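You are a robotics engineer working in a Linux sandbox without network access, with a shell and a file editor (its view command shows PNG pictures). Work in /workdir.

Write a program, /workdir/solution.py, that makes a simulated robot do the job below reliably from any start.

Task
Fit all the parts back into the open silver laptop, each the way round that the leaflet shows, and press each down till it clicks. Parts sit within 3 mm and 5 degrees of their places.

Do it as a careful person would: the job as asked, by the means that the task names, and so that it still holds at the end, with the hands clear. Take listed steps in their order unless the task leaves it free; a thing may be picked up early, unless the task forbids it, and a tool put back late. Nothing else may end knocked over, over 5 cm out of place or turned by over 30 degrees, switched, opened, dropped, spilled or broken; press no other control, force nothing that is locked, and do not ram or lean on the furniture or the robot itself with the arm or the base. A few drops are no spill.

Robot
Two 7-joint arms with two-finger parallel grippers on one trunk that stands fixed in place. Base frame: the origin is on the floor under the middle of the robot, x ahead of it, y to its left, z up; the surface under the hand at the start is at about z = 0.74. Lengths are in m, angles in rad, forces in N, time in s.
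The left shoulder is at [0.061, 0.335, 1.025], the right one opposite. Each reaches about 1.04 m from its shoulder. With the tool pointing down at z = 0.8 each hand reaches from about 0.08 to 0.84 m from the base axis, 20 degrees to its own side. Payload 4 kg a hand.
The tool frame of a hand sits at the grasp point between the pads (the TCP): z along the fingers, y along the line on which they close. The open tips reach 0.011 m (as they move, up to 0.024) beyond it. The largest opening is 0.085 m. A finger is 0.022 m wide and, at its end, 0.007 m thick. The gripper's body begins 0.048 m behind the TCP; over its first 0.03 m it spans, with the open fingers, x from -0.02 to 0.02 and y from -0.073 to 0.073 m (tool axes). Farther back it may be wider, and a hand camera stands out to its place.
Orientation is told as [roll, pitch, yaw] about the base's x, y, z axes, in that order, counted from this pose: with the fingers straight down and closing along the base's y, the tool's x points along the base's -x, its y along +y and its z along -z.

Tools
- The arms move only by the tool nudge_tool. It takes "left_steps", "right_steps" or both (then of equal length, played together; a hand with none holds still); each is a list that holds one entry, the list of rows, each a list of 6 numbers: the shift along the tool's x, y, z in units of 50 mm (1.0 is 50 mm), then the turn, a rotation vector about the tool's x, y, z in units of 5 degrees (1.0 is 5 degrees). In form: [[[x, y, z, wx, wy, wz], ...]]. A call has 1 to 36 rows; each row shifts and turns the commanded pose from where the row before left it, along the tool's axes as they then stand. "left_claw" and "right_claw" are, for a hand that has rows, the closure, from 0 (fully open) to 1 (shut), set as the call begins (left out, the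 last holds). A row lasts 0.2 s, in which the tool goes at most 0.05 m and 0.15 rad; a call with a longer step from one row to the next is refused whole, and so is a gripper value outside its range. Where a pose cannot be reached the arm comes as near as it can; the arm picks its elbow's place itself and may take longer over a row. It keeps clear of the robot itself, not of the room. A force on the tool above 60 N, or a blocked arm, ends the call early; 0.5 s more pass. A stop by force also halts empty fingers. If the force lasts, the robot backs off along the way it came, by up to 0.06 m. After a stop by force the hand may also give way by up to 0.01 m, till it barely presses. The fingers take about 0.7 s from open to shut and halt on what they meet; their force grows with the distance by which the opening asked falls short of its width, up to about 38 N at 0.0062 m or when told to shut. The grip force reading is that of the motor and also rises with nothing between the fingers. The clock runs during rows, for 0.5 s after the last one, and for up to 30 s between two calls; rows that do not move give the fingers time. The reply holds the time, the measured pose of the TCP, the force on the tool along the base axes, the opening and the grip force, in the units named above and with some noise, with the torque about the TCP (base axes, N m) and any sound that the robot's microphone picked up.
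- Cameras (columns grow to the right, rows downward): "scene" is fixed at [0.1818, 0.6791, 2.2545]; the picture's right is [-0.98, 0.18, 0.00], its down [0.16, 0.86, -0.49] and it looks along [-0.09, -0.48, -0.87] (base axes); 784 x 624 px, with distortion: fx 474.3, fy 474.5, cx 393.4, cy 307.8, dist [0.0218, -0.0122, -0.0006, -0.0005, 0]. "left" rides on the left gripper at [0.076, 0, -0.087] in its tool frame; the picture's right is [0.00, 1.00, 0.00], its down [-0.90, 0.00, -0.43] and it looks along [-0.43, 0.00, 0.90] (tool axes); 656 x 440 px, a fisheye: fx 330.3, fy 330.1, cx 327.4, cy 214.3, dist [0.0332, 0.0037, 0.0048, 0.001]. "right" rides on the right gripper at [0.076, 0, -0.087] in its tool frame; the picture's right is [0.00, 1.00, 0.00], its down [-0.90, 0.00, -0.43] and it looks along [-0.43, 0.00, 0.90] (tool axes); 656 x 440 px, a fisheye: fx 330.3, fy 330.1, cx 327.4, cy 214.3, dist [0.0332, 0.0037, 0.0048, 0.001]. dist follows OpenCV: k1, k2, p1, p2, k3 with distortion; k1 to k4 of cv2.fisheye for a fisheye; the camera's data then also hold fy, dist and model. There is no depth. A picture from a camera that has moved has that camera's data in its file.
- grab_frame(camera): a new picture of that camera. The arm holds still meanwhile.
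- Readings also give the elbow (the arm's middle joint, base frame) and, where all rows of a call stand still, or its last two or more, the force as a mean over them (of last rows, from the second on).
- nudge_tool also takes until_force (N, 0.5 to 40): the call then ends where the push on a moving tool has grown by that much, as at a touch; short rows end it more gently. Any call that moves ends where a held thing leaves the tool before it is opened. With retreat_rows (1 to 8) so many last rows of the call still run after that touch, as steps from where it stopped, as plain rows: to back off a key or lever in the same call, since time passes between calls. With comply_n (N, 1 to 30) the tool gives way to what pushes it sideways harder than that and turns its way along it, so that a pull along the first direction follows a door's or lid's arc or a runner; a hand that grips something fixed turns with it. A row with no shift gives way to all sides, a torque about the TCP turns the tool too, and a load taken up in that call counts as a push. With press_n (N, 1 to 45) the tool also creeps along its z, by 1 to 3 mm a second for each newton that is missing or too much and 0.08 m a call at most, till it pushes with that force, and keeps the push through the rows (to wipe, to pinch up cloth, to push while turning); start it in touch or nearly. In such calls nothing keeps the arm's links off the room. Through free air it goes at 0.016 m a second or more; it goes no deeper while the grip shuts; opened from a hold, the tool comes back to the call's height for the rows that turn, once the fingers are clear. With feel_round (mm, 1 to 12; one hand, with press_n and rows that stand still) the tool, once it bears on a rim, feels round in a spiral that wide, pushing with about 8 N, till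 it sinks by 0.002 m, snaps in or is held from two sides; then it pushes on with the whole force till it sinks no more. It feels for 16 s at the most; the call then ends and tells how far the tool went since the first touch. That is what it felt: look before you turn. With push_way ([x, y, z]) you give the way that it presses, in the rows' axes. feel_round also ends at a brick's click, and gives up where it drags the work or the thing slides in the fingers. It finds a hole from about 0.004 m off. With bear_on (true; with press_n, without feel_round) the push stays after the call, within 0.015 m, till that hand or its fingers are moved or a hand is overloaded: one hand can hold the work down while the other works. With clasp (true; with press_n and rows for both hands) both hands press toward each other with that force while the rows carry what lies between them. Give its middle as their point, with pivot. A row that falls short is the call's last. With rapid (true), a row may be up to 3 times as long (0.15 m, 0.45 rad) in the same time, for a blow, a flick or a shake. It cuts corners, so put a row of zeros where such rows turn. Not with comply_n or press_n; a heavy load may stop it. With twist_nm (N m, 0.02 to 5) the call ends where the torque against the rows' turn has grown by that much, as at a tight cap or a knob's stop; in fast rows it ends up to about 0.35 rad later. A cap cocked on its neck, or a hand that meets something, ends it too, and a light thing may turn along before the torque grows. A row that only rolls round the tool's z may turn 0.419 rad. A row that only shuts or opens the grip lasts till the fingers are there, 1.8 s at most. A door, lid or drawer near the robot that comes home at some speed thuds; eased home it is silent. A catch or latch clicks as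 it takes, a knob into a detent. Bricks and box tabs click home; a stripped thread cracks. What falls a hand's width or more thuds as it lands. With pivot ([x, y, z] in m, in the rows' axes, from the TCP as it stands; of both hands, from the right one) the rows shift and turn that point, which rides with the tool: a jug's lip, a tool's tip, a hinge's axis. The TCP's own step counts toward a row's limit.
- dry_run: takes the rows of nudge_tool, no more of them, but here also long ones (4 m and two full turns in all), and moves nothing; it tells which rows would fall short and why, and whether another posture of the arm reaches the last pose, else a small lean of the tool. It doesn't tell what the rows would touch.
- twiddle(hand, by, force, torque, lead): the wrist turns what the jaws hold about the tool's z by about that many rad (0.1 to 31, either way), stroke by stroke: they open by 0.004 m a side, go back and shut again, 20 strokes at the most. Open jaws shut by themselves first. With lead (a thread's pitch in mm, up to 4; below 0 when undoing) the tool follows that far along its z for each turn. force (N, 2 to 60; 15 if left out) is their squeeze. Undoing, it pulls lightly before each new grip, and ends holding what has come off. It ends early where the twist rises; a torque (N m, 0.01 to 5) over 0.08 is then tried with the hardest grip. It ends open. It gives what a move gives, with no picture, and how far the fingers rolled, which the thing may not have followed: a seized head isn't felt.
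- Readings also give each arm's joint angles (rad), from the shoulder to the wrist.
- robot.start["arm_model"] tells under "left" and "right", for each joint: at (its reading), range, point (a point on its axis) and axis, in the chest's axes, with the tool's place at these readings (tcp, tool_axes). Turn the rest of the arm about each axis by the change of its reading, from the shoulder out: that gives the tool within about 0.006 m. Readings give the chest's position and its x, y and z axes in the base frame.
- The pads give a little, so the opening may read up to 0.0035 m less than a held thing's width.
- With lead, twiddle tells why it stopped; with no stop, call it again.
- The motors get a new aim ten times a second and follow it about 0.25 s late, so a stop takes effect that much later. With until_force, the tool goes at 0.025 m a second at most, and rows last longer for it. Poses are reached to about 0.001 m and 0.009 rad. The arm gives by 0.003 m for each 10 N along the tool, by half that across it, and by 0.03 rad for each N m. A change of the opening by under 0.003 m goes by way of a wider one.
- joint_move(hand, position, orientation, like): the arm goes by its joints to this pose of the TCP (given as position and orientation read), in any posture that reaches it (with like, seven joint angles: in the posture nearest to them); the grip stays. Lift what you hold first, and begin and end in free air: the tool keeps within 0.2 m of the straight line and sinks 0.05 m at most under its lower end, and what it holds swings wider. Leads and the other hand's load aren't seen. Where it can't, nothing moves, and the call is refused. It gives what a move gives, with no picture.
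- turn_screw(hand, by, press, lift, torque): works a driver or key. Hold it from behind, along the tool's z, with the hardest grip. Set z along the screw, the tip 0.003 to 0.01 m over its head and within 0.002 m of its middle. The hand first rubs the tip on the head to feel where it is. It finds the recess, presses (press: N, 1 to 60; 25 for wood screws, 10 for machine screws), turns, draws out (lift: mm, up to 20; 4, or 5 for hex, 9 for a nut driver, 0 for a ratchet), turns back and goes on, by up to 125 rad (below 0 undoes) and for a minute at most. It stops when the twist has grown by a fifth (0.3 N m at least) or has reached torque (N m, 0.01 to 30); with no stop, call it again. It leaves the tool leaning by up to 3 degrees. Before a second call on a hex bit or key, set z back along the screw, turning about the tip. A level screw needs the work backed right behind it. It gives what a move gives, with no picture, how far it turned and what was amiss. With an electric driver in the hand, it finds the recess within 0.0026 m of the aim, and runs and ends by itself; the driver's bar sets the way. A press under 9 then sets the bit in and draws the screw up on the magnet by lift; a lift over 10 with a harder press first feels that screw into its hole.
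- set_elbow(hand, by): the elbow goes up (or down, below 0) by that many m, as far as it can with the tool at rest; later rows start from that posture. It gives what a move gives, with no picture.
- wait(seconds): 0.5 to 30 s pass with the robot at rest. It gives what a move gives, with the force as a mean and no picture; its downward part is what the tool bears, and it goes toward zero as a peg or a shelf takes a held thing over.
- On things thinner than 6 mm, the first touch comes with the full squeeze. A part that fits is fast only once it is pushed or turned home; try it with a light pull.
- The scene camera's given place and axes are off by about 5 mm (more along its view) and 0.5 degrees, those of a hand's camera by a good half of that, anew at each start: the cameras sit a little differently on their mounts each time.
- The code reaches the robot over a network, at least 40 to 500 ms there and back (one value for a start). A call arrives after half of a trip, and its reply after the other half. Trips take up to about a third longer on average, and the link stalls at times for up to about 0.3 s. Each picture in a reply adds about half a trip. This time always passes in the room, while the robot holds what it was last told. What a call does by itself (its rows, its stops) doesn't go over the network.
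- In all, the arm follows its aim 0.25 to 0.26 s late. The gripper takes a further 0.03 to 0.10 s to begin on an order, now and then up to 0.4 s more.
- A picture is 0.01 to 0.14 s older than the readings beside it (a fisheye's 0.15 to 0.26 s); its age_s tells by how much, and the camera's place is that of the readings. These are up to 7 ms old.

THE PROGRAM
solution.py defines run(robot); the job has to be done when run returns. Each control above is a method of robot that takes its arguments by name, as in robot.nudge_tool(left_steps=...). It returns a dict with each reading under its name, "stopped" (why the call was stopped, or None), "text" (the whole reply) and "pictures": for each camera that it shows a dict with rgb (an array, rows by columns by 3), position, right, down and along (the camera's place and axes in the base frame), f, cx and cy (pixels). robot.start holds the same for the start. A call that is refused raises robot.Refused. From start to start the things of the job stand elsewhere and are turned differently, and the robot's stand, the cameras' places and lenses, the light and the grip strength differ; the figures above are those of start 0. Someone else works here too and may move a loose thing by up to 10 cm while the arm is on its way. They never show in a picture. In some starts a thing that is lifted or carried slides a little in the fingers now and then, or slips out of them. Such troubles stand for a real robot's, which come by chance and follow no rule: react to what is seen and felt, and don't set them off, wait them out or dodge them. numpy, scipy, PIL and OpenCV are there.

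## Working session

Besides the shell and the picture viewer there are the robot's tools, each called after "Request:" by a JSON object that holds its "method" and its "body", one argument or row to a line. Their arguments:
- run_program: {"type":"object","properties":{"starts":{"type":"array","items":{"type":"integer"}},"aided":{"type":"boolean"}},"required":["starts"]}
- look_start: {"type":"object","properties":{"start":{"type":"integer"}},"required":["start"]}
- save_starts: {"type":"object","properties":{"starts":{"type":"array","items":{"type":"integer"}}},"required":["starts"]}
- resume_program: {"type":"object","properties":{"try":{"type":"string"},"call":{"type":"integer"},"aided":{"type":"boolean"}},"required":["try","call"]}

Start 0 reads:
time: 0.0
left_position: [0.4507, 0.0911, 1.0337]
left_orientation: [0.0, 0.0, 0.0]
left_ft_force: [1.0, 0.1, 0.0]
left_moment: [-0.02, 0.01, 0.0]
left_opening: 0.0851
left_grip_force: 0.0
left_joint angles: [0.243, 0.412, -0.461, 1.424, 0.183, 1.347, 2.431]
left_elbow: [0.2215, 0.2975, 1.4131]
right_position: [0.4785, -0.3209, 1.0616]
right_orientation: [0.0, -0.002, 0.0]
right_ft_force: [0.1, -0.6, 0.4]
right_moment: [-0.01, 0.0, -0.07]
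right_opening: 0.0852
right_grip_force: 0.1
right_joint angles: [-0.764, 0.576, -1.339, 1.473, 0.56, 1.527, 2.581]
right_elbow: [0.2164, -0.4932, 1.3812]
chest position: [0.0, -0.0, 1.0248]
chest axes: [[1.0, 0.0, 0.0], [0.0, 1.0, 0.0], [0.0, 0.0, 1.0]]
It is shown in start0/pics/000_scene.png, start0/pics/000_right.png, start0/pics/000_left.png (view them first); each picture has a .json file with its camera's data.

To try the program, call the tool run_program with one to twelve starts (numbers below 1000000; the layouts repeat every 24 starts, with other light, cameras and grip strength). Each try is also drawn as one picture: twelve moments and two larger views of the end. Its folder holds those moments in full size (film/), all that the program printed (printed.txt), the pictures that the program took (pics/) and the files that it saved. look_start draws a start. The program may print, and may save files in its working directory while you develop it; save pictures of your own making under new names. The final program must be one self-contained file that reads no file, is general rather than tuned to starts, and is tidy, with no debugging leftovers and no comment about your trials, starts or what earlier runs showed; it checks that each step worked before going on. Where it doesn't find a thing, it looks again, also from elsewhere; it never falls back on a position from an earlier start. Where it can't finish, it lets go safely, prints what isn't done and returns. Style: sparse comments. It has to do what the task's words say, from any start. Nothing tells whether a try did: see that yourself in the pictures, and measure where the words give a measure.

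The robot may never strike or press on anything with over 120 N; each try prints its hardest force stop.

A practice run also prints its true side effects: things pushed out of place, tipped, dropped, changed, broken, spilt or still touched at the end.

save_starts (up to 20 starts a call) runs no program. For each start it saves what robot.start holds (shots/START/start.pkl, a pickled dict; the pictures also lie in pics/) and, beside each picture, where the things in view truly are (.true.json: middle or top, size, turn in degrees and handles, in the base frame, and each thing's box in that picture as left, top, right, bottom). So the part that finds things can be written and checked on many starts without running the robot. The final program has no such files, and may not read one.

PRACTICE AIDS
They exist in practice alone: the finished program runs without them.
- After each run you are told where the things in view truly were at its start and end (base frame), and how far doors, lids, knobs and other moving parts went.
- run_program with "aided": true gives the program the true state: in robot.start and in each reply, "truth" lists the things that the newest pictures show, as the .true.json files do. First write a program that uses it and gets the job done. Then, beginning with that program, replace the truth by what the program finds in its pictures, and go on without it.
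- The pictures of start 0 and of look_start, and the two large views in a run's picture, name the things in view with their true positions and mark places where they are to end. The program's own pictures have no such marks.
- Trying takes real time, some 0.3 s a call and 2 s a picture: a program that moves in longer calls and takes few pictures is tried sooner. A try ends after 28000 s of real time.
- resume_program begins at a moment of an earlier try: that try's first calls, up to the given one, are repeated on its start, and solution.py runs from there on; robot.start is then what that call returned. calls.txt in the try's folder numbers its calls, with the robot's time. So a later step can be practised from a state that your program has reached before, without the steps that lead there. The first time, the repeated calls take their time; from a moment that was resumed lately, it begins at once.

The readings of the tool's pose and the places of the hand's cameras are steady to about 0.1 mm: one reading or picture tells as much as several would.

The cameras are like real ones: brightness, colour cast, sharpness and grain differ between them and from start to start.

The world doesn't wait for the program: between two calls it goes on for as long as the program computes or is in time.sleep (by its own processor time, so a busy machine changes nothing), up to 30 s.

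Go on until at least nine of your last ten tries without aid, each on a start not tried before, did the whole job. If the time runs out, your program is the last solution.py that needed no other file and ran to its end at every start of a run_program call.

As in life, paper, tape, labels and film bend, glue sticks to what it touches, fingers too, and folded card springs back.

```bash
cd /workdir; ls -laR . | head -50; cat start0/pics/*.json; nproc; free -g
```

```text
.:
total 16
drwxr-xr-x  4 agent agent 4096 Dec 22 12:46 .
drwxr-xr-x 22 root  root  4096 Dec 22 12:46 ..
drwxr-xr-x  2 agent agent 4096 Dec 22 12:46 pics
drwxr-xr-x  3 agent agent 4096 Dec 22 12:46 start0

./pics:
total 8
drwxr-xr-x 2 agent agent 4096 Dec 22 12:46 .
drwxr-xr-x 4 agent agent 4096 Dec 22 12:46 ..

./start0:
total 12
drwxr-xr-x 3 agent agent 4096 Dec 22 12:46 .
drwxr-xr-x 4 agent agent 4096 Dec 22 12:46 ..
drwxr-xr-x 2 agent agent 4096 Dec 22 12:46 pics

./start0/pics:
total 1472
drwxr-xr-x 2 agent agent   4096 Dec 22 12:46 .
drwxr-xr-x 3 agent agent   4096 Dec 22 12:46 ..
-rw-r--r-- 1 agent agent    269 Jan  1  1970 000_left.json
-rw-r--r-- 1 agent agent 383942 Jan  1  1970 000_left.png
-rw-r--r-- 1 agent agent    266 Jan  1  1970 000_right.json
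-rw-r--r-- 1 agent agent 378163 Jan  1  1970 000_right.png
-rw-r--r-- 1 agent agent    276 Jan  1  1970 000_scene.json
-rw-r--r-- 1 agent agent 717813 Jan  1  1970 000_scene.png
{"position": [0.3748, 0.091, 1.1204], "right": [-0.0015, 1.0, -0.0002], "down": [0.9024, 0.0013, 0.4308], "along": [0.4308, 0.0005, -0.9024], "f": 330.3, "cx": 327.4, "cy": 214.3, "fy": 330.1, "dist": [0.0332, 0.0037, 0.0048, 0.001], "model": "fisheye", "age_s": 0.174}{"position": [0.4022, -0.3208, 1.1484], "right": [-0.001, 1.0, 0.0], "down": [0.9016, 0.0009, 0.4325], "along": [0.4325, 0.0004, -0.9016], "f": 330.3, "cx": 327.4, "cy": 214.3, "fy": 330.1, "dist": [0.0332, 0.0037, 0.0048, 0.001], "model": "fisheye", "age_s": 0.248}{"position": [0.1818, 0.6791, 2.2545], "right": [-0.9836, 0.1803, 0.0], "down": [0.1571, 0.8569, -0.491], "along": [-0.0885, -0.483, -0.8711], "f": 474.3, "cx": 393.4, "cy": 307.8, "fy": 474.5, "dist": [0.0218, -0.0122, -0.0006, -0.0005, 0], "model": "radial", "age_s": 0.027}2
               total        used        free      shared  buff/cache   available
Mem:               3           0           3           0           0           3
Swap:              0           0           0
```

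View /workdir/start0/pics/000_scene.png

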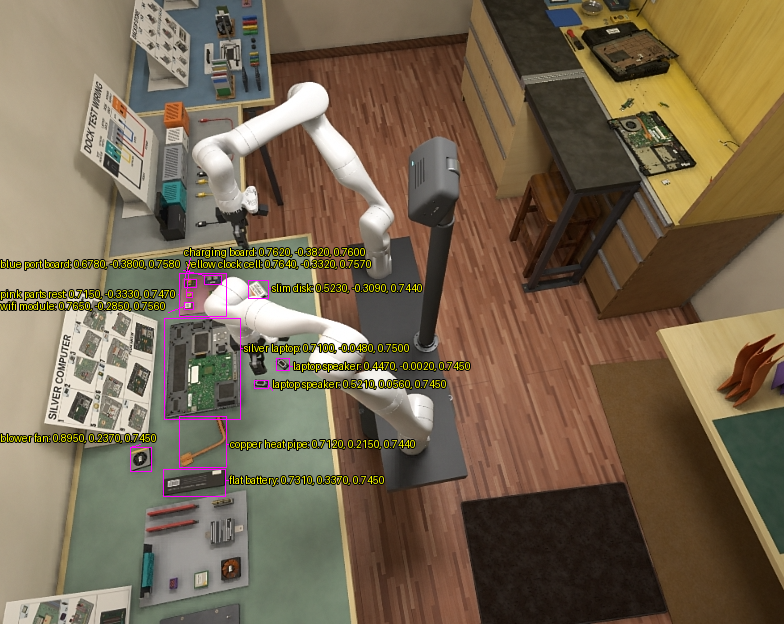

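View /workdir/start0/pics/000_right.png

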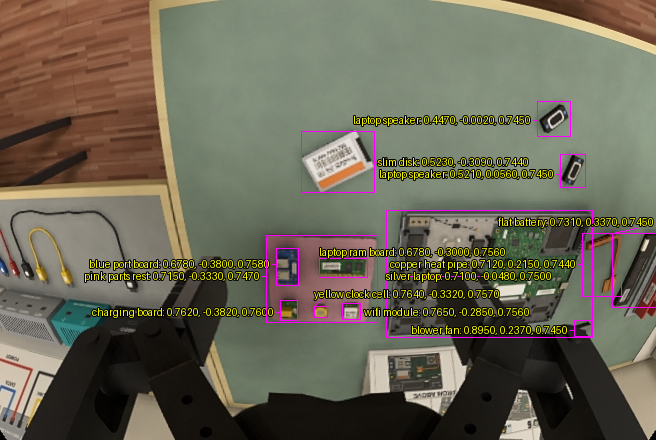

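View /workdir/start0/pics/000_left.png

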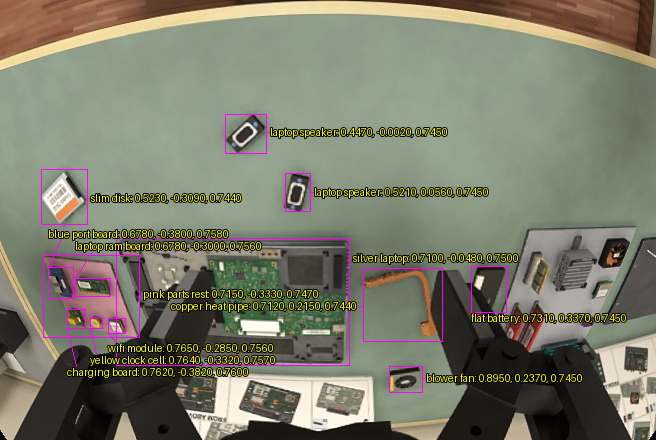

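Request:
{"method": "save_starts", "body": {
  "starts": [0,1,2,3,4,5,6,7,8,9,10,11,12,13,14,15,16,17,18,19]
}}

```text
shots/0: start.pkl, pics/000_scene.true.json, pics/000_right.true.json, pics/000_left.true.json
shots/1: start.pkl, pics/000_scene.true.json, pics/000_right.true.json, pics/000_left.true.json
shots/2: start.pkl, pics/000_scene.true.json, pics/000_right.true.json, pics/000_left.true.json
shots/3: start.pkl, pics/000_scene.true.json, pics/000_right.true.json, pics/000_left.true.json
shots/4: start.pkl, pics/000_scene.true.json, pics/000_right.true.json, pics/000_left.true.json
shots/5: start.pkl, pics/000_scene.true.json, pics/000_right.true.json, pics/000_left.true.json
shots/6: start.pkl, pics/000_scene.true.json, pics/000_right.true.json, pics/000_left.true.json
shots/7: start.pkl, pics/000_scene.true.json, pics/000_right.true.json, pics/000_left.true.json
shots/8: start.pkl, pics/000_scene.true.json, pics/000_right.true.json, pics/000_left.true.json
shots/9: start.pkl, pics/000_scene.true.json, pics/000_right.true.json, pics/000_left.true.json
shots/10: start.pkl, pics/000_scene.true.json, pics/000_right.true.json, pics/000_left.true.json
shots/11: start.pkl, pics/000_scene.true.json, pics/000_right.true.json, pics/000_left.true.json
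shots/12: start.pkl, pics/000_scene.true.json, pics/000_right.true.json, pics/000_left.true.json
shots/13: start.pkl, pics/000_scene.true.json, pics/000_right.true.json, pics/000_left.true.json
shots/14: start.pkl, pics/000_scene.true.json, pics/000_right.true.json, pics/000_left.true.json
shots/15: start.pkl, pics/000_scene.true.json, pics/000_right.true.json, pics/000_left.true.json
shots/16: start.pkl, pics/000_scene.true.json, pics/000_right.true.json, pics/000_left.true.json
shots/17: start.pkl, pics/000_scene.true.json, pics/000_right.true.json, pics/000_left.true.json
shots/18: start.pkl, pics/000_scene.true.json, pics/000_right.true.json, pics/000_left.true.json
shots/19: start.pkl, pics/000_scene.true.json, pics/000_right.true.json, pics/000_left.true.json
```

Request:
{"method": "save_starts", "body": {
  "starts": [20,21,22,23,24,25,48]
}}

```text
shots/20: start.pkl, pics/000_scene.true.json, pics/000_right.true.json, pics/000_left.true.json
shots/21: start.pkl, pics/000_scene.true.json, pics/000_right.true.json, pics/000_left.true.json
shots/22: start.pkl, pics/000_scene.true.json, pics/000_right.true.json, pics/000_left.true.json
shots/23: start.pkl, pics/000_scene.true.json, pics/000_right.true.json, pics/000_left.true.json
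shots/24: start.pkl, pics/000_scene.true.json, pics/000_right.true.json, pics/000_left.true.json
shots/25: start.pkl, pics/000_scene.true.json, pics/000_right.true.json, pics/000_left.true.json
shots/48: start.pkl, pics/000_scene.true.json, pics/000_right.true.json, pics/000_left.true.json
```

```bash
cd /workdir; ls shots/0/pics; cat shots/0/pics/000_scene.true.json; echo; python3 -c "
import pickle
d=pickle.load(open('shots/0/start.pkl','rb'))
for k,v in d.items():
    if k!='pictures': print(k,v)
for k,v in d['pictures'].items(): print(k,{a:b for a,b in v.items() if a!='rgb'})
import cv2,scipy,numpy,sys;print(cv2.__version__,scipy.__version__,numpy.__version__,sys.version)
"; pip list 2>/dev/null; which gcc g++ cc
```

```text
000_left.json
000_left.png
000_left.true.json
000_right.json
000_right.png
000_right.true.json
000_scene.json
000_scene.png
000_scene.true.json
{"time_s": 0.0, "things": [{"name": "silver laptop", "centre": [0.71, -0.048, 0.75], "size": [0.34, 0.236, 0.02], "yaw": -90.0, "tilt": 0, "foot_top_z": [0.74, 0.76], "box": [164, 318, 240, 419]}, {"name": "blower fan", "centre": [0.895, 0.237, 0.745], "size": [0.056, 0.056, 0.011], "yaw": 98.0, "tilt": 0, "foot_top_z": [0.74, 0.751], "box": [130, 447, 151, 471]}, {"name": "copper heat pipe", "centre": [0.712, 0.215, 0.744], "size": [0.151, 0.102, 0.008], "yaw": 16.0, "tilt": 0, "foot_top_z": [0.74, 0.748], "box": [179, 416, 226, 467]}, {"name": "laptop ram board", "centre": [0.678, -0.3, 0.756], "size": [0.068, 0.03, 0.004], "yaw": -92.0, "tilt": 0, "foot_top_z": [0.754, 0.758]}, {"name": "wifi module", "centre": [0.765, -0.285, 0.756], "size": [0.027, 0.03, 0.004], "yaw": -92.0, "tilt": 0, "foot_top_z": [0.754, 0.758], "box": [184, 302, 193, 309]}, {"name": "yellow clock cell", "centre": [0.764, -0.332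, 0.757], "size": [0.021, 0.02, 0.006], "yaw": -92.0, "tilt": 0, "foot_top_z": [0.754, 0.759], "box": [186, 292, 192, 297]}, {"name": "slim disk", "centre": [0.523, -0.309, 0.744], "size": [0.078, 0.054, 0.008], "yaw": -62.0, "tilt": 0, "foot_top_z": [0.74, 0.748], "box": [248, 280, 268, 298]}, {"name": "blue port board", "centre": [0.678, -0.38, 0.758], "size": [0.03, 0.064, 0.008], "yaw": -92.0, "tilt": 0, "foot_top_z": [0.754, 0.762], "box": [204, 275, 221, 284]}, {"name": "charging board", "centre": [0.762, -0.382, 0.76], "size": [0.026, 0.04, 0.012], "yaw": -92.0, "tilt": 0, "foot_top_z": [0.754, 0.765], "box": [184, 279, 196, 287]}, {"name": "flat battery", "centre": [0.731, 0.337, 0.745], "size": [0.18, 0.046, 0.011], "yaw": -1.0, "tilt": 0, "foot_top_z": [0.74, 0.751], "box": [163, 469, 225, 496]}, {"name": "laptop speaker", "centre": [0.521, 0.056, 0.745], "size": [0.044, 0.022, 0.01], "yaw": 164.0, "tilt": 0, "foot_top_z": [0.74, 0.75], "box": [254, 380, 268, 388]}, {"name": "laptop speaker", "centre": [0.447, -0.002, 0.745], "size": [0.044, 0.022, 0.01], "yaw": -51.0, "tilt": 0, "foot_top_z": [0.74, 0.75], "box": [276, 358, 289, 370]}, {"name": "pink parts rest", "centre": [0.715, -0.333, 0.747], "size": [0.16, 0.164, 0.014], "yaw": -92.0, "tilt": 0, "foot_top_z": [0.74, 0.754], "box": [179, 273, 226, 316]}]}
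stopped None
text time: 0.0
left_position: [0.4507, 0.0911, 1.0337]
left_orientation: [0.0, 0.0, 0.0]
left_ft_force: [1.0, 0.1, 0.0]
left_moment: [-0.02, 0.01, 0.0]
left_opening: 0.0851
left_grip_force: 0.0
left_joint angles: [0.243, 0.412, -0.461, 1.424, 0.183, 1.347, 2.431]
left_elbow: [0.2215, 0.2975, 1.4131]
right_position: [0.4785, -0.3209, 1.0616]
right_orientation: [0.0, -0.002, 0.0]
right_ft_force: [0.1, -0.6, 0.4]
right_moment: [-0.01, 0.0, -0.07]
right_opening: 0.0852
right_grip_force: 0.1
right_joint angles: [-0.764, 0.576, -1.339, 1.473, 0.56, 1.527, 2.581]
right_elbow: [0.2164, -0.4932, 1.3812]
chest position: [0.0, -0.0, 1.0248]
chest axes: [[1.0, 0.0, 0.0], [0.0, 1.0, 0.0], [0.0, 0.0, 1.0]]
time 0.0
left_position [0.4507, 0.0911, 1.0337]
left_orientation [0.0, 0.0, 0.0]
left_ft_force [1.0, 0.1, 0.0]
left_moment [-0.02, 0.01, 0.0]
left_opening 0.0851
left_grip_force 0.0
left_joint angles [0.243, 0.412, -0.461, 1.424, 0.183, 1.347, 2.431]
left_elbow [0.2215, 0.2975, 1.4131]
right_position [0.4785, -0.3209, 1.0616]
right_orientation [0.0, -0.002, 0.0]
right_ft_force [0.1, -0.6, 0.4]
right_moment [-0.01, 0.0, -0.07]
right_opening 0.0852
right_grip_force 0.1
right_joint angles [-0.764, 0.576, -1.339, 1.473, 0.56, 1.527, 2.581]
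right_elbow [0.2164, -0.4932, 1.3812]
chest position [0.0, -0.0, 1.0248]
chest axes [[1.0, 0.0, 0.0], [0.0, 1.0, 0.0], [0.0, 0.0, 1.0]]
arm_model {'left': {'at': [0.2419, 0.41137, -0.46077, 1.42489, 0.18326, 1.34774, 2.43177], 'range': [[-3.05433, 3.05433], [-2.19911, 2.19911], [-3.05433, 3.05433], [0.03491, 2.53073], [-3.05433, 3.05433], [-2.04204, 2.04204], [-3.05433, 3.05433]], 'point': [[0.06, 0.33, -0.1284], [0.0613, 0.3352, 0.0], [0.1445, 0.3213, 0.1928], [0.2223, 0.2962, 0.3868], [0.3726, 0.1588, 0.3418], [0.4508, 0.0913, 0.3184], [0.4507, 0.0912, 0.151]], 'axis': [[0.0, 0.0, -1.0], [0.2396, 0.9709, 0.0], [0.3882, -0.0958, 0.9166], [0.6102, 0.772, -0.1778], [0.7397, -0.6356, -0.2211], [0.6517, 0.7585, 0.0], [0.0, -0.0001, -1.0]], 'slides': [False, False, False, False, False, False, False], 'tcp': [0.4507, 0.0912, 0.0089], 'tool_axes': [[-1.0, 0.0, 0.0], [0.0, 1.0, -0.0001], [0.0, -0.0001, -1.0]]}, 'right': {'at': [-0.76411, 0.57596, -1.33884, 1.47323, 0.56025, 1.52646, 2.58204], 'range': [[-3.05433, 3.05433], [-2.19911, 2.19911], [-3.05433, 3.05433], [0.03491, 2.53073], [-3.05433, 3.05433], [-2.04204, 2.04204], [-3.05433, 3.05433]], 'point': [[0.06, -0.33, -0.1284], [0.0563, -0.3339, 0.0], [0.1346, -0.4178, 0.1764], [0.2146, -0.4924, 0.3563], [0.3884, -0.3773, 0.3507], [0.478, -0.321, 0.3462], [0.4782, -0.3209, 0.1787]], 'axis': [[0.0, 0.0, 1.0], [0.6919, 0.722, 0.0], [-0.3932, 0.3768, -0.8387], [-0.4302, 0.7307, 0.53], [-0.847, -0.5298, 0.0429], [-0.5303, 0.8478, -0.001], [-0.0018, 0.0, 1.0]], 'slides': [False, False, False, False, False, False, False], 'tcp': [0.4785, -0.3209, 0.0367], 'tool_axes': [[-1.0, 0.0006, -0.0018], [0.0006, 1.0, 0.0], [0.0018, 0.0, -1.0]]}}
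scene {'position': array([0.1818, 0.6791, 2.2545]), 'right': array([-0.9836,  0.1803,  0.    ]), 'down': array([ 0.1571,  0.8569, -0.491 ]), 'along': array([-0.0885, -0.483 , -0.8711]), 'f': 474.3, 'cx': 393.4, 'cy': 307.8, 'fy': 474.5, 'dist': array([ 0.0218, -0.0122, -0.0006, -0.0005,  0.    ]), 'model': 'radial', 'age_s': 0.027}
right {'position': array([ 0.4022, -0.3208,  1.1484]), 'right': array([-0.001,  1.   ,  0.   ]), 'down': array([9.016e-01, 9.000e-04, 4.325e-01]), 'along': array([ 4.325e-01,  4.000e-04, -9.016e-01]), 'f': 330.3, 'cx': 327.4, 'cy': 214.3, 'fy': 330.1, 'dist': array([0.0332, 0.0037, 0.0048, 0.001 ]), 'model': 'fisheye', 'age_s': 0.248}
left {'position': array([0.3748, 0.091 , 1.1204]), 'right': array([-1.5e-03,  1.0e+00, -2.0e-04]), 'down': array([0.9024, 0.0013, 0.4308]), 'along': array([ 4.308e-01,  5.000e-04, -9.024e-01]), 'f': 330.3, 'cx': 327.4, 'cy': 214.3, 'fy': 330.1, 'dist': array([0.0332, 0.0037, 0.0048, 0.001 ]), 'model': 'fisheye', 'age_s': 0.174}
4.12.0 1.16.1 2.3.5 3.13.15 (main, Aug  5 2026, 12:25:43) [GCC 15.3.0]which: no gcc in (/usr/local/sbin:/usr/local/bin:/usr/sbin:/usr/bin:/sbin:/bin)
which: no g++ in (/usr/local/sbin:/usr/local/bin:/usr/sbin:/usr/bin:/sbin:/bin)
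which: no cc in (/usr/local/sbin:/usr/local/bin:/usr/sbin:/usr/bin:/sbin:/bin)
```

```bash
cd /workdir; cat > tl.py <<'E'
import json,glob,pickle,sys
for s in list(range(26))+[48]:
    th={}
    for c in ['scene','left','right']:
        for t in json.load(open(f'shots/{s}/pics/000_{c}.true.json'))['things']:
            th[(t['name'],tuple(t['centre']))]=t
    d=pickle.load(open(f'shots/{s}/start.pkl','rb'))
    print('---',s,d['left_position'],d['left_orientation'],d['right_position'],d['chest position'],d['pictures']['scene']['position'])
    for k in sorted(th):
        t=th[k]; print('  ',t['name'],t['centre'],t['size'],t['yaw'],t['tilt'],t['foot_top_z'],{a:b for a,b in t.items() if a not in('name','centre','size','yaw','tilt','foot_top_z','box')} or '')
E
python3 tl.py > tl.txt; head -130 tl.txt
```

```text
--- 0 [0.4507, 0.0911, 1.0337] [0.0, 0.0, 0.0] [0.4785, -0.3209, 1.0616] [0.0, -0.0, 1.0248] [0.1818 0.6791 2.2545]
   blower fan [0.895, 0.237, 0.745] [0.056, 0.056, 0.011] 98.0 0 [0.74, 0.751] 
   blue port board [0.678, -0.38, 0.758] [0.03, 0.064, 0.008] -92.0 0 [0.754, 0.762] 
   charging board [0.762, -0.382, 0.76] [0.026, 0.04, 0.012] -92.0 0 [0.754, 0.765] 
   copper heat pipe [0.712, 0.215, 0.744] [0.151, 0.102, 0.008] 16.0 0 [0.74, 0.748] 
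   flat battery [0.731, 0.337, 0.745] [0.18, 0.046, 0.011] -1.0 0 [0.74, 0.751] 
   laptop ram board [0.678, -0.3, 0.756] [0.068, 0.03, 0.004] -92.0 0 [0.754, 0.758] 
   laptop speaker [0.447, -0.002, 0.745] [0.044, 0.022, 0.01] -51.0 0 [0.74, 0.75] 
   laptop speaker [0.521, 0.056, 0.745] [0.044, 0.022, 0.01] 164.0 0 [0.74, 0.75] 
   pink parts rest [0.715, -0.333, 0.747] [0.16, 0.164, 0.014] -92.0 0 [0.74, 0.754] 
   silver laptop [0.71, -0.048, 0.75] [0.34, 0.236, 0.02] -90.0 0 [0.74, 0.76] 
   slim disk [0.523, -0.309, 0.744] [0.078, 0.054, 0.008] -62.0 0 [0.74, 0.748] 
   wifi module [0.765, -0.285, 0.756] [0.027, 0.03, 0.004] -92.0 0 [0.754, 0.758] 
   yellow clock cell [0.764, -0.332, 0.757] [0.021, 0.02, 0.006] -92.0 0 [0.754, 0.759] 
--- 1 [0.5149, 0.1738, 0.9896] [0.0, 0.0, 0.002] [0.4949, -0.2236, 1.0051] [0.0001, 0.0, 1.0248] [-0.9455 -1.0673  2.2104]
   blower fan [0.443, 0.204, 0.745] [0.056, 0.056, 0.011] 31.0 0 [0.74, 0.751] 
   blue port board [0.471, -0.316, 0.758] [0.03, 0.064, 0.008] -113.0 0 [0.754, 0.762] 
   charging board [0.548, -0.349, 0.76] [0.026, 0.04, 0.012] -113.0 0 [0.754, 0.765] 
   copper heat pipe [0.613, 0.259, 0.744] [0.151, 0.102, 0.008] -90.0 0 [0.74, 0.748] 
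   flat battery [0.778, 0.268, 0.745] [0.18, 0.046, 0.011] -91.0 0 [0.74, 0.751] 
   laptop ram board [0.501, -0.242, 0.756] [0.068, 0.03, 0.004] -113.0 0 [0.754, 0.758] 
   laptop speaker [0.325, 0.227, 0.745] [0.044, 0.022, 0.01] 4.0 0 [0.74, 0.75] 
   laptop speaker [0.557, 0.395, 0.745] [0.044, 0.022, 0.01] -84.0 0 [0.74, 0.75] 
   pink parts rest [0.523, -0.286, 0.747] [0.16, 0.164, 0.014] -113.0 0 [0.74, 0.754] 
   power module [0.543, 0.462, 0.766] [0.01, 0.05, 0.04] -90.0 0 [0.746, 0.786] 
   red ram stick [0.685, 0.458, 0.763] [0.006, 0.133, 0.034] -90.0 0 [0.746, 0.78] 
   red ram stick [0.685, 0.5, 0.763] [0.006, 0.133, 0.034] -90.0 0 [0.746, 0.78] 
   silver laptop [0.521, 0.025, 0.75] [0.34, 0.236, 0.02] -179.0 0 [0.74, 0.76] 
   slim disk [0.724, -0.387, 0.744] [0.078, 0.054, 0.008] 4.0 0 [0.74, 0.748] 
   wifi module [0.587, -0.259, 0.756] [0.027, 0.03, 0.004] -113.0 0 [0.754, 0.758] 
   yellow clock cell [0.568, -0.303, 0.757] [0.021, 0.02, 0.006] -113.0 0 [0.754, 0.759] 
--- 2 [0.4568, 0.0524, 1.0088] [0.0, 0.0, 0.002] [0.5204, -0.4596, 0.9854] [0.0002, -0.0001, 1.0248] [-0.0812 -1.4071  2.2731]
   black video plug [0.625, -0.765, 0.745] [0.02, 0.011, 0.05] -90.0 90 [0.74, 0.751] 
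   blower fan [0.449, 0.117, 0.745] [0.056, 0.056, 0.011] 39.0 0 [0.74, 0.751] 
   blue port board [0.466, -0.423, 0.758] [0.03, 0.064, 0.008] -109.0 0 [0.754, 0.762] 
   charging board [0.545, -0.451, 0.76] [0.026, 0.04, 0.012] -109.0 0 [0.754, 0.765] 
   copper heat pipe [0.689, 0.134, 0.744] [0.151, 0.102, 0.008] -65.0 0 [0.74, 0.748] 
   flat battery [0.89, 0.124, 0.745] [0.18, 0.046, 0.011] 104.0 0 [0.74, 0.751] 
   laptop ram board [0.49, -0.346, 0.756] [0.068, 0.03, 0.004] -109.0 0 [0.754, 0.758] 
   laptop speaker [0.431, 0.03, 0.745] [0.044, 0.022, 0.01] -171.0 0 [0.74, 0.75] 
   laptop speaker [0.513, 0.245, 0.745] [0.044, 0.022, 0.01] -107.0 0 [0.74, 0.75] 
   pink parts rest [0.515, -0.389, 0.747] [0.16, 0.164, 0.014] -109.0 0 [0.74, 0.754] 
   power module [0.543, 0.312, 0.766] [0.01, 0.05, 0.04] -90.0 0 [0.746, 0.786] 
   red ram stick [0.685, 0.308, 0.763] [0.006, 0.133, 0.034] -90.0 0 [0.746, 0.78] 
   silver laptop [0.506, -0.139, 0.75] [0.34, 0.236, 0.02] -1.0 0 [0.74, 0.76] 
   slim disk [0.685, -0.329, 0.744] [0.078, 0.054, 0.008] 123.0 0 [0.74, 0.748] 
   wifi module [0.577, -0.358, 0.756] [0.027, 0.03, 0.004] -109.0 0 [0.754, 0.758] 
   yellow clock cell [0.561, -0.403, 0.757] [0.021, 0.02, 0.006] -109.0 0 [0.754, 0.759] 
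--- 3 [0.4876, 0.2402, 1.0228] [0.0, 0.0, 0.002] [0.4311, -0.1598, 1.0696] [-0.0, -0.0, 1.0248] [-0.2868 -1.7849  2.2487]
   blower fan [0.395, 0.318, 0.745] [0.056, 0.056, 0.011] -42.0 0 [0.74, 0.751] 
   blue port board [0.548, -0.316, 0.758] [0.03, 0.064, 0.008] -83.0 0 [0.754, 0.762] 
   charging board [0.631, -0.306, 0.76] [0.026, 0.04, 0.012] -83.0 0 [0.754, 0.765] 
   copper heat pipe [0.625, 0.356, 0.744] [0.151, 0.102, 0.008] -92.0 0 [0.74, 0.748] 
   finned heat sink [0.543, 0.59, 0.763] [0.056, 0.108, 0.034] -90.0 0 [0.746, 0.78] 
   flat battery [0.823, 0.413, 0.745] [0.18, 0.046, 0.011] 19.0 0 [0.74, 0.751] 
   laptop ram board [0.536, -0.237, 0.756] [0.068, 0.03, 0.004] -83.0 0 [0.754, 0.758] 
   laptop speaker [0.39, 0.154, 0.745] [0.044, 0.022, 0.01] -159.0 0 [0.74, 0.75] 
   laptop speaker [0.455, 0.148, 0.745] [0.044, 0.022, 0.01] -105.0 0 [0.74, 0.75] 
   pink parts rest [0.578, -0.264, 0.747] [0.16, 0.164, 0.014] -83.0 0 [0.74, 0.754] 
   power module [0.543, 0.512, 0.766] [0.01, 0.05, 0.04] -90.0 0 [0.746, 0.786] 
   red ram stick [0.685, 0.508, 0.763] [0.006, 0.133, 0.034] -90.0 0 [0.746, 0.78] 
   silver laptop [0.64, 0.031, 0.75] [0.34, 0.236, 0.02] -91.0 0 [0.74, 0.76] 
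   slim disk [0.731, -0.3, 0.744] [0.078, 0.054, 0.008] -82.0 0 [0.74, 0.748] 
   wifi module [0.62, -0.209, 0.756] [0.027, 0.03, 0.004] -83.0 0 [0.754, 0.758] 
   yellow clock cell [0.625, -0.256, 0.757] [0.021, 0.02, 0.006] -83.0 0 [0.754, 0.759] 
--- 4 [0.5506, 0.3004, 0.983] [0.0, 0.0, 0.002] [0.4935, -0.2271, 0.9911] [-0.0002, -0.0001, 1.0247] [-0.2252 -1.5818  1.8036]
   blower fan [0.412, -0.004, 0.745] [0.056, 0.056, 0.011] -85.0 0 [0.74, 0.751] 
   blue port board [0.515, -0.292, 0.758] [0.03, 0.064, 0.008] -116.0 0 [0.754, 0.762] 
   charging board [0.591, -0.329, 0.76] [0.026, 0.04, 0.012] -116.0 0 [0.754, 0.765] 
   copper heat pipe [0.611, 0.405, 0.744] [0.151, 0.102, 0.008] -75.0 0 [0.74, 0.748] 
   flat battery [0.795, 0.42, 0.745] [0.18, 0.046, 0.011] -40.0 0 [0.74, 0.751] 
   laptop ram board [0.548, -0.219, 0.756] [0.068, 0.03, 0.004] -116.0 0 [0.754, 0.758] 
   laptop speaker [0.32, 0.374, 0.745] [0.044, 0.022, 0.01] 131.0 0 [0.74, 0.75] 
   laptop speaker [0.436, 0.258, 0.745] [0.044, 0.022, 0.01] 45.0 0 [0.74, 0.75] 
   pink parts rest [0.569, -0.265, 0.747] [0.16, 0.164, 0.014] -116.0 0 [0.74, 0.754] 
   power module [0.543, 0.562, 0.766] [0.01, 0.05, 0.04] -90.0 0 [0.746, 0.786] 
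   red ram stick [0.685, 0.558, 0.763] [0.006, 0.133, 0.034] -90.0 0 [0.746, 0.78] 
   red ram stick [0.685, 0.6, 0.763] [0.006, 0.133, 0.034] -90.0 0 [0.746, 0.78] 
   silver laptop [0.641, 0.055, 0.75] [0.34, 0.236, 0.02] -87.0 0 [0.74, 0.76] 
   slim disk [0.759, -0.307, 0.744] [0.078, 0.054, 0.008] -64.0 0 [0.74, 0.748] 
   wifi module [0.634, -0.241, 0.756] [0.027, 0.03, 0.004] -116.0 0 [0.754, 0.758] 
   yellow clock cell [0.613, -0.284, 0.757] [0.021, 0.02, 0.006] -116.0 0 [0.754, 0.759] 
--- 5 [0.5007, 0.2115, 0.9957] [0.0, 0.0, 0.0] [0.5048, -0.2011, 1.0249] [-0.0, -0.0, 1.0246] [-0.3086 -2.2547  2.301 ]
   blower fan [0.347, 0.236, 0.745] [0.056, 0.056, 0.011] -71.0 0 [0.74, 0.751] 
   blue port board [0.546, -0.306, 0.758] [0.03, 0.064, 0.008] -80.0 0 [0.754, 0.762] 
   charging board [0.629, -0.292, 0.76] [0.026, 0.04, 0.012] -80.0 0 [0.754, 0.765] 
   copper heat pipe [0.648, 0.327, 0.744] [0.151, 0.102, 0.008] -103.0 0 [0.74, 0.748] 
   finned heat sink [0.543, 0.59, 0.763] [0.056, 0.108, 0.034] -90.0 0 [0.746, 0.78] 
   flat battery [0.866, 0.291, 0.745] [0.18, 0.046, 0.011] 170.0 0 [0.74, 0.751] 
   laptop ram board [0.531, -0.228, 0.756] [0.068, 0.03, 0.004] -80.0 0 [0.754, 0.758] 
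   laptop speaker [0.367, 0.045, 0.745] [0.044, 0.022, 0.01] -24.0 0 [0.74, 0.75] 
   laptop speaker [0.433, 0.312, 0.745] [0.044, 0.022, 0.01] 69.0 0 [0.74, 0.75] 
   pink parts rest [0.574, -0.253, 0.747] [0.16, 0.164, 0.014] -80.0 0 [0.74, 0.754] 
   power module [0.543, 0.512, 0.766] [0.01, 0.05, 0.04] -90.0 0 [0.746, 0.786] 
   red ram stick [0.685, 0.508, 0.763] [0.006, 0.133, 0.034] -90.0 0 [0.746, 0.78] 
   silver laptop [0.63, 0.04, 0.75] [0.34, 0.236, 0.02] -86.0 0 [0.74, 0.76] 
   slim disk [0.739, -0.314, 0.744] [0.078, 0.054, 0.008] 34.0 0 [0.74, 0.748] 
   wifi module [0.612, -0.195, 0.756] [0.027, 0.03, 0.004] -80.0 0 [0.754, 0.758] 
   yellow clock cell [0.621, -0.242, 0.757] [0.021, 0.02, 0.006] -80.0 0 [0.754, 0.759] 
--- 6 [0.441, 0.1301, 1.0827] [0.0, 0.0, 0.0] [0.4762, -0.2622, 1.0278] [0.0001, 0.0001, 1.0247] [0.1214 1.0158 2.0582]
   black video plug [0.625, -0.565, 0.745] [0.02, 0.011, 0.05] -90.0 90 [0.74, 0.751] 
   blower fan [0.448, 0.272, 0.745] [0.056, 0.056, 0.011] -56.0 0 [0.74, 0.751] 
   blue port board [0.52, -0.352, 0.758] [0.03, 0.064, 0.008] -84.0 0 [0.754, 0.762] 
   charging board [0.603, -0.343, 0.76] [0.026, 0.04, 0.012] -84.0 0 [0.754, 0.765] 
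   copper heat pipe [0.613, 0.319, 0.744] [0.151, 0.102, 0.008] -66.0 0 [0.74, 0.748] 
   flat battery [0.753, 0.315, 0.745] [0.18, 0.046, 0.011] -90.0 0 [0.74, 0.751] 
   laptop ram board [0.509, -0.273, 0.756] [0.068, 0.03, 0.004] -84.0 0 [0.754, 0.758] 
   laptop speaker [0.444, 0.065, 0.745] [0.044, 0.022, 0.01] -59.0 0 [0.74, 0.75] 
   laptop speaker [0.894, 0.238, 0.745] [0.044, 0.022, 0.01] 170.0 0 [0.74, 0.75] 
   pink parts rest [0.55, -0.3, 0.747] [0.16, 0.164, 0.014] -84.0 0 [0.74, 0.754] 
   silver laptop [0.635, 0.007, 0.75] [0.34, 0.236, 0.02] -88.0 0 [0.74, 0.76] 
   slim disk [0.717, -0.297, 0.744] [0.078, 0.054, 0.008] 154.0 0 [0.74, 0.748] 
   wifi module [0.592, -0.245, 0.756] [0.027, 0.03, 0.004] -84.0 0 [0.754, 0.758] 
   yellow clock cell [0.598, -0.293, 0.757] [0.021, 0.02, 0.006] -84.0 0 [0.754, 0.759] 
--- 7 [0.5344, 0.0985, 0.9811] [0.0, 0.0, 0.0] [0.4477, -0.3079, 1.0748] [0.0001, 0.0, 1.0247] [-0.185  -1.7345  1.7123]
   blower fan [0.399, 0.23, 0.745] [0.056, 0.056, 0.011] 93.0 0 [0.74, 0.751] 
   blue port board [0.503, -0.454, 0.758] [0.03, 0.064, 0.008] -68.0 0 [0.754, 0.762] 
   charging board [0.581, -0.422, 0.76] [0.026, 0.04, 0.012] -68.0 0 [0.754, 0.765] 
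   copper heat pipe [0.644, 0.214, 0.744] [0.151, 0.102, 0.008] -90.0 0 [0.74, 0.748] 
   flat battery [0.787, 0.187, 0.745] [0.18, 0.046, 0.011] -69.0 0 [0.74, 0.751] 
   laptop ram board [0.471, -0.381, 0.756] [0.068, 0.03, 0.004] -68.0 0 [0.754, 0.758] 
   laptop speaker [0.531, 0.208, 0.745] [0.044, 0.022, 0.01] 127.0 0 [0.74, 0.75] 
   laptop speaker [0.577, 0.346, 0.745] [0.044, 0.022, 0.01] 27.0 0 [0.74, 0.75] 
   leaflet [0.789, -0.163, 0.873] [0.42, 0.193, 0.265] -91.0 0 [0.74, 1.005] 
   pink parts rest [0.518, -0.396, 0.747] [0.16, 0.164, 0.014] -68.0 0 [0.74, 0.754] 
   power module [0.543, 0.412, 0.766] [0.01, 0.05, 0.04] -90.0 0 [0.746, 0.786] 
   red ram stick [0.685, 0.408, 0.763] [0.006, 0.133, 0.034] -90.0 0 [0.746, 0.78] 
   silver laptop [0.478, -0.028, 0.75] [0.34, 0.236, 0.02] 12.0 0 [0.74, 0.76] 
   slim disk [0.57, -0.23, 0.744] [0.078, 0.054, 0.008] -16.0 0 [0.74, 0.748] 
   wifi module [0.543, -0.332, 0.756] [0.027, 0.03, 0.004] -68.0 0 [0.754, 0.758] 
```

```bash
cd /workdir; python3 -c "
import cv2,numpy as np
for k in range(4):
    ims=[cv2.imread(f'shots/{s}/pics/000_scene.png') for s in range(k*6,k*6+6)]
    print([i.shape for i in ims])
    m=np.vstack([np.hstack(ims[:3]),np.hstack(ims[3:])])
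    cv2.imwrite(f'pics/sc{k}.png',m)
"
```

```text
[(624, 784, 3), (624, 784, 3), (624, 784, 3), (624, 784, 3), (624, 784, 3), (624, 784, 3)]
[(624, 784, 3), (624, 784, 3), (624, 784, 3), (624, 784, 3), (624, 784, 3), (624, 784, 3)]
[(624, 784, 3), (624, 784, 3), (624, 784, 3), (624, 784, 3), (624, 784, 3), (624, 784, 3)]
[(624, 784, 3), (624, 784, 3), (624, 784, 3), (624, 784, 3), (624, 784, 3), (624, 784, 3)]
```

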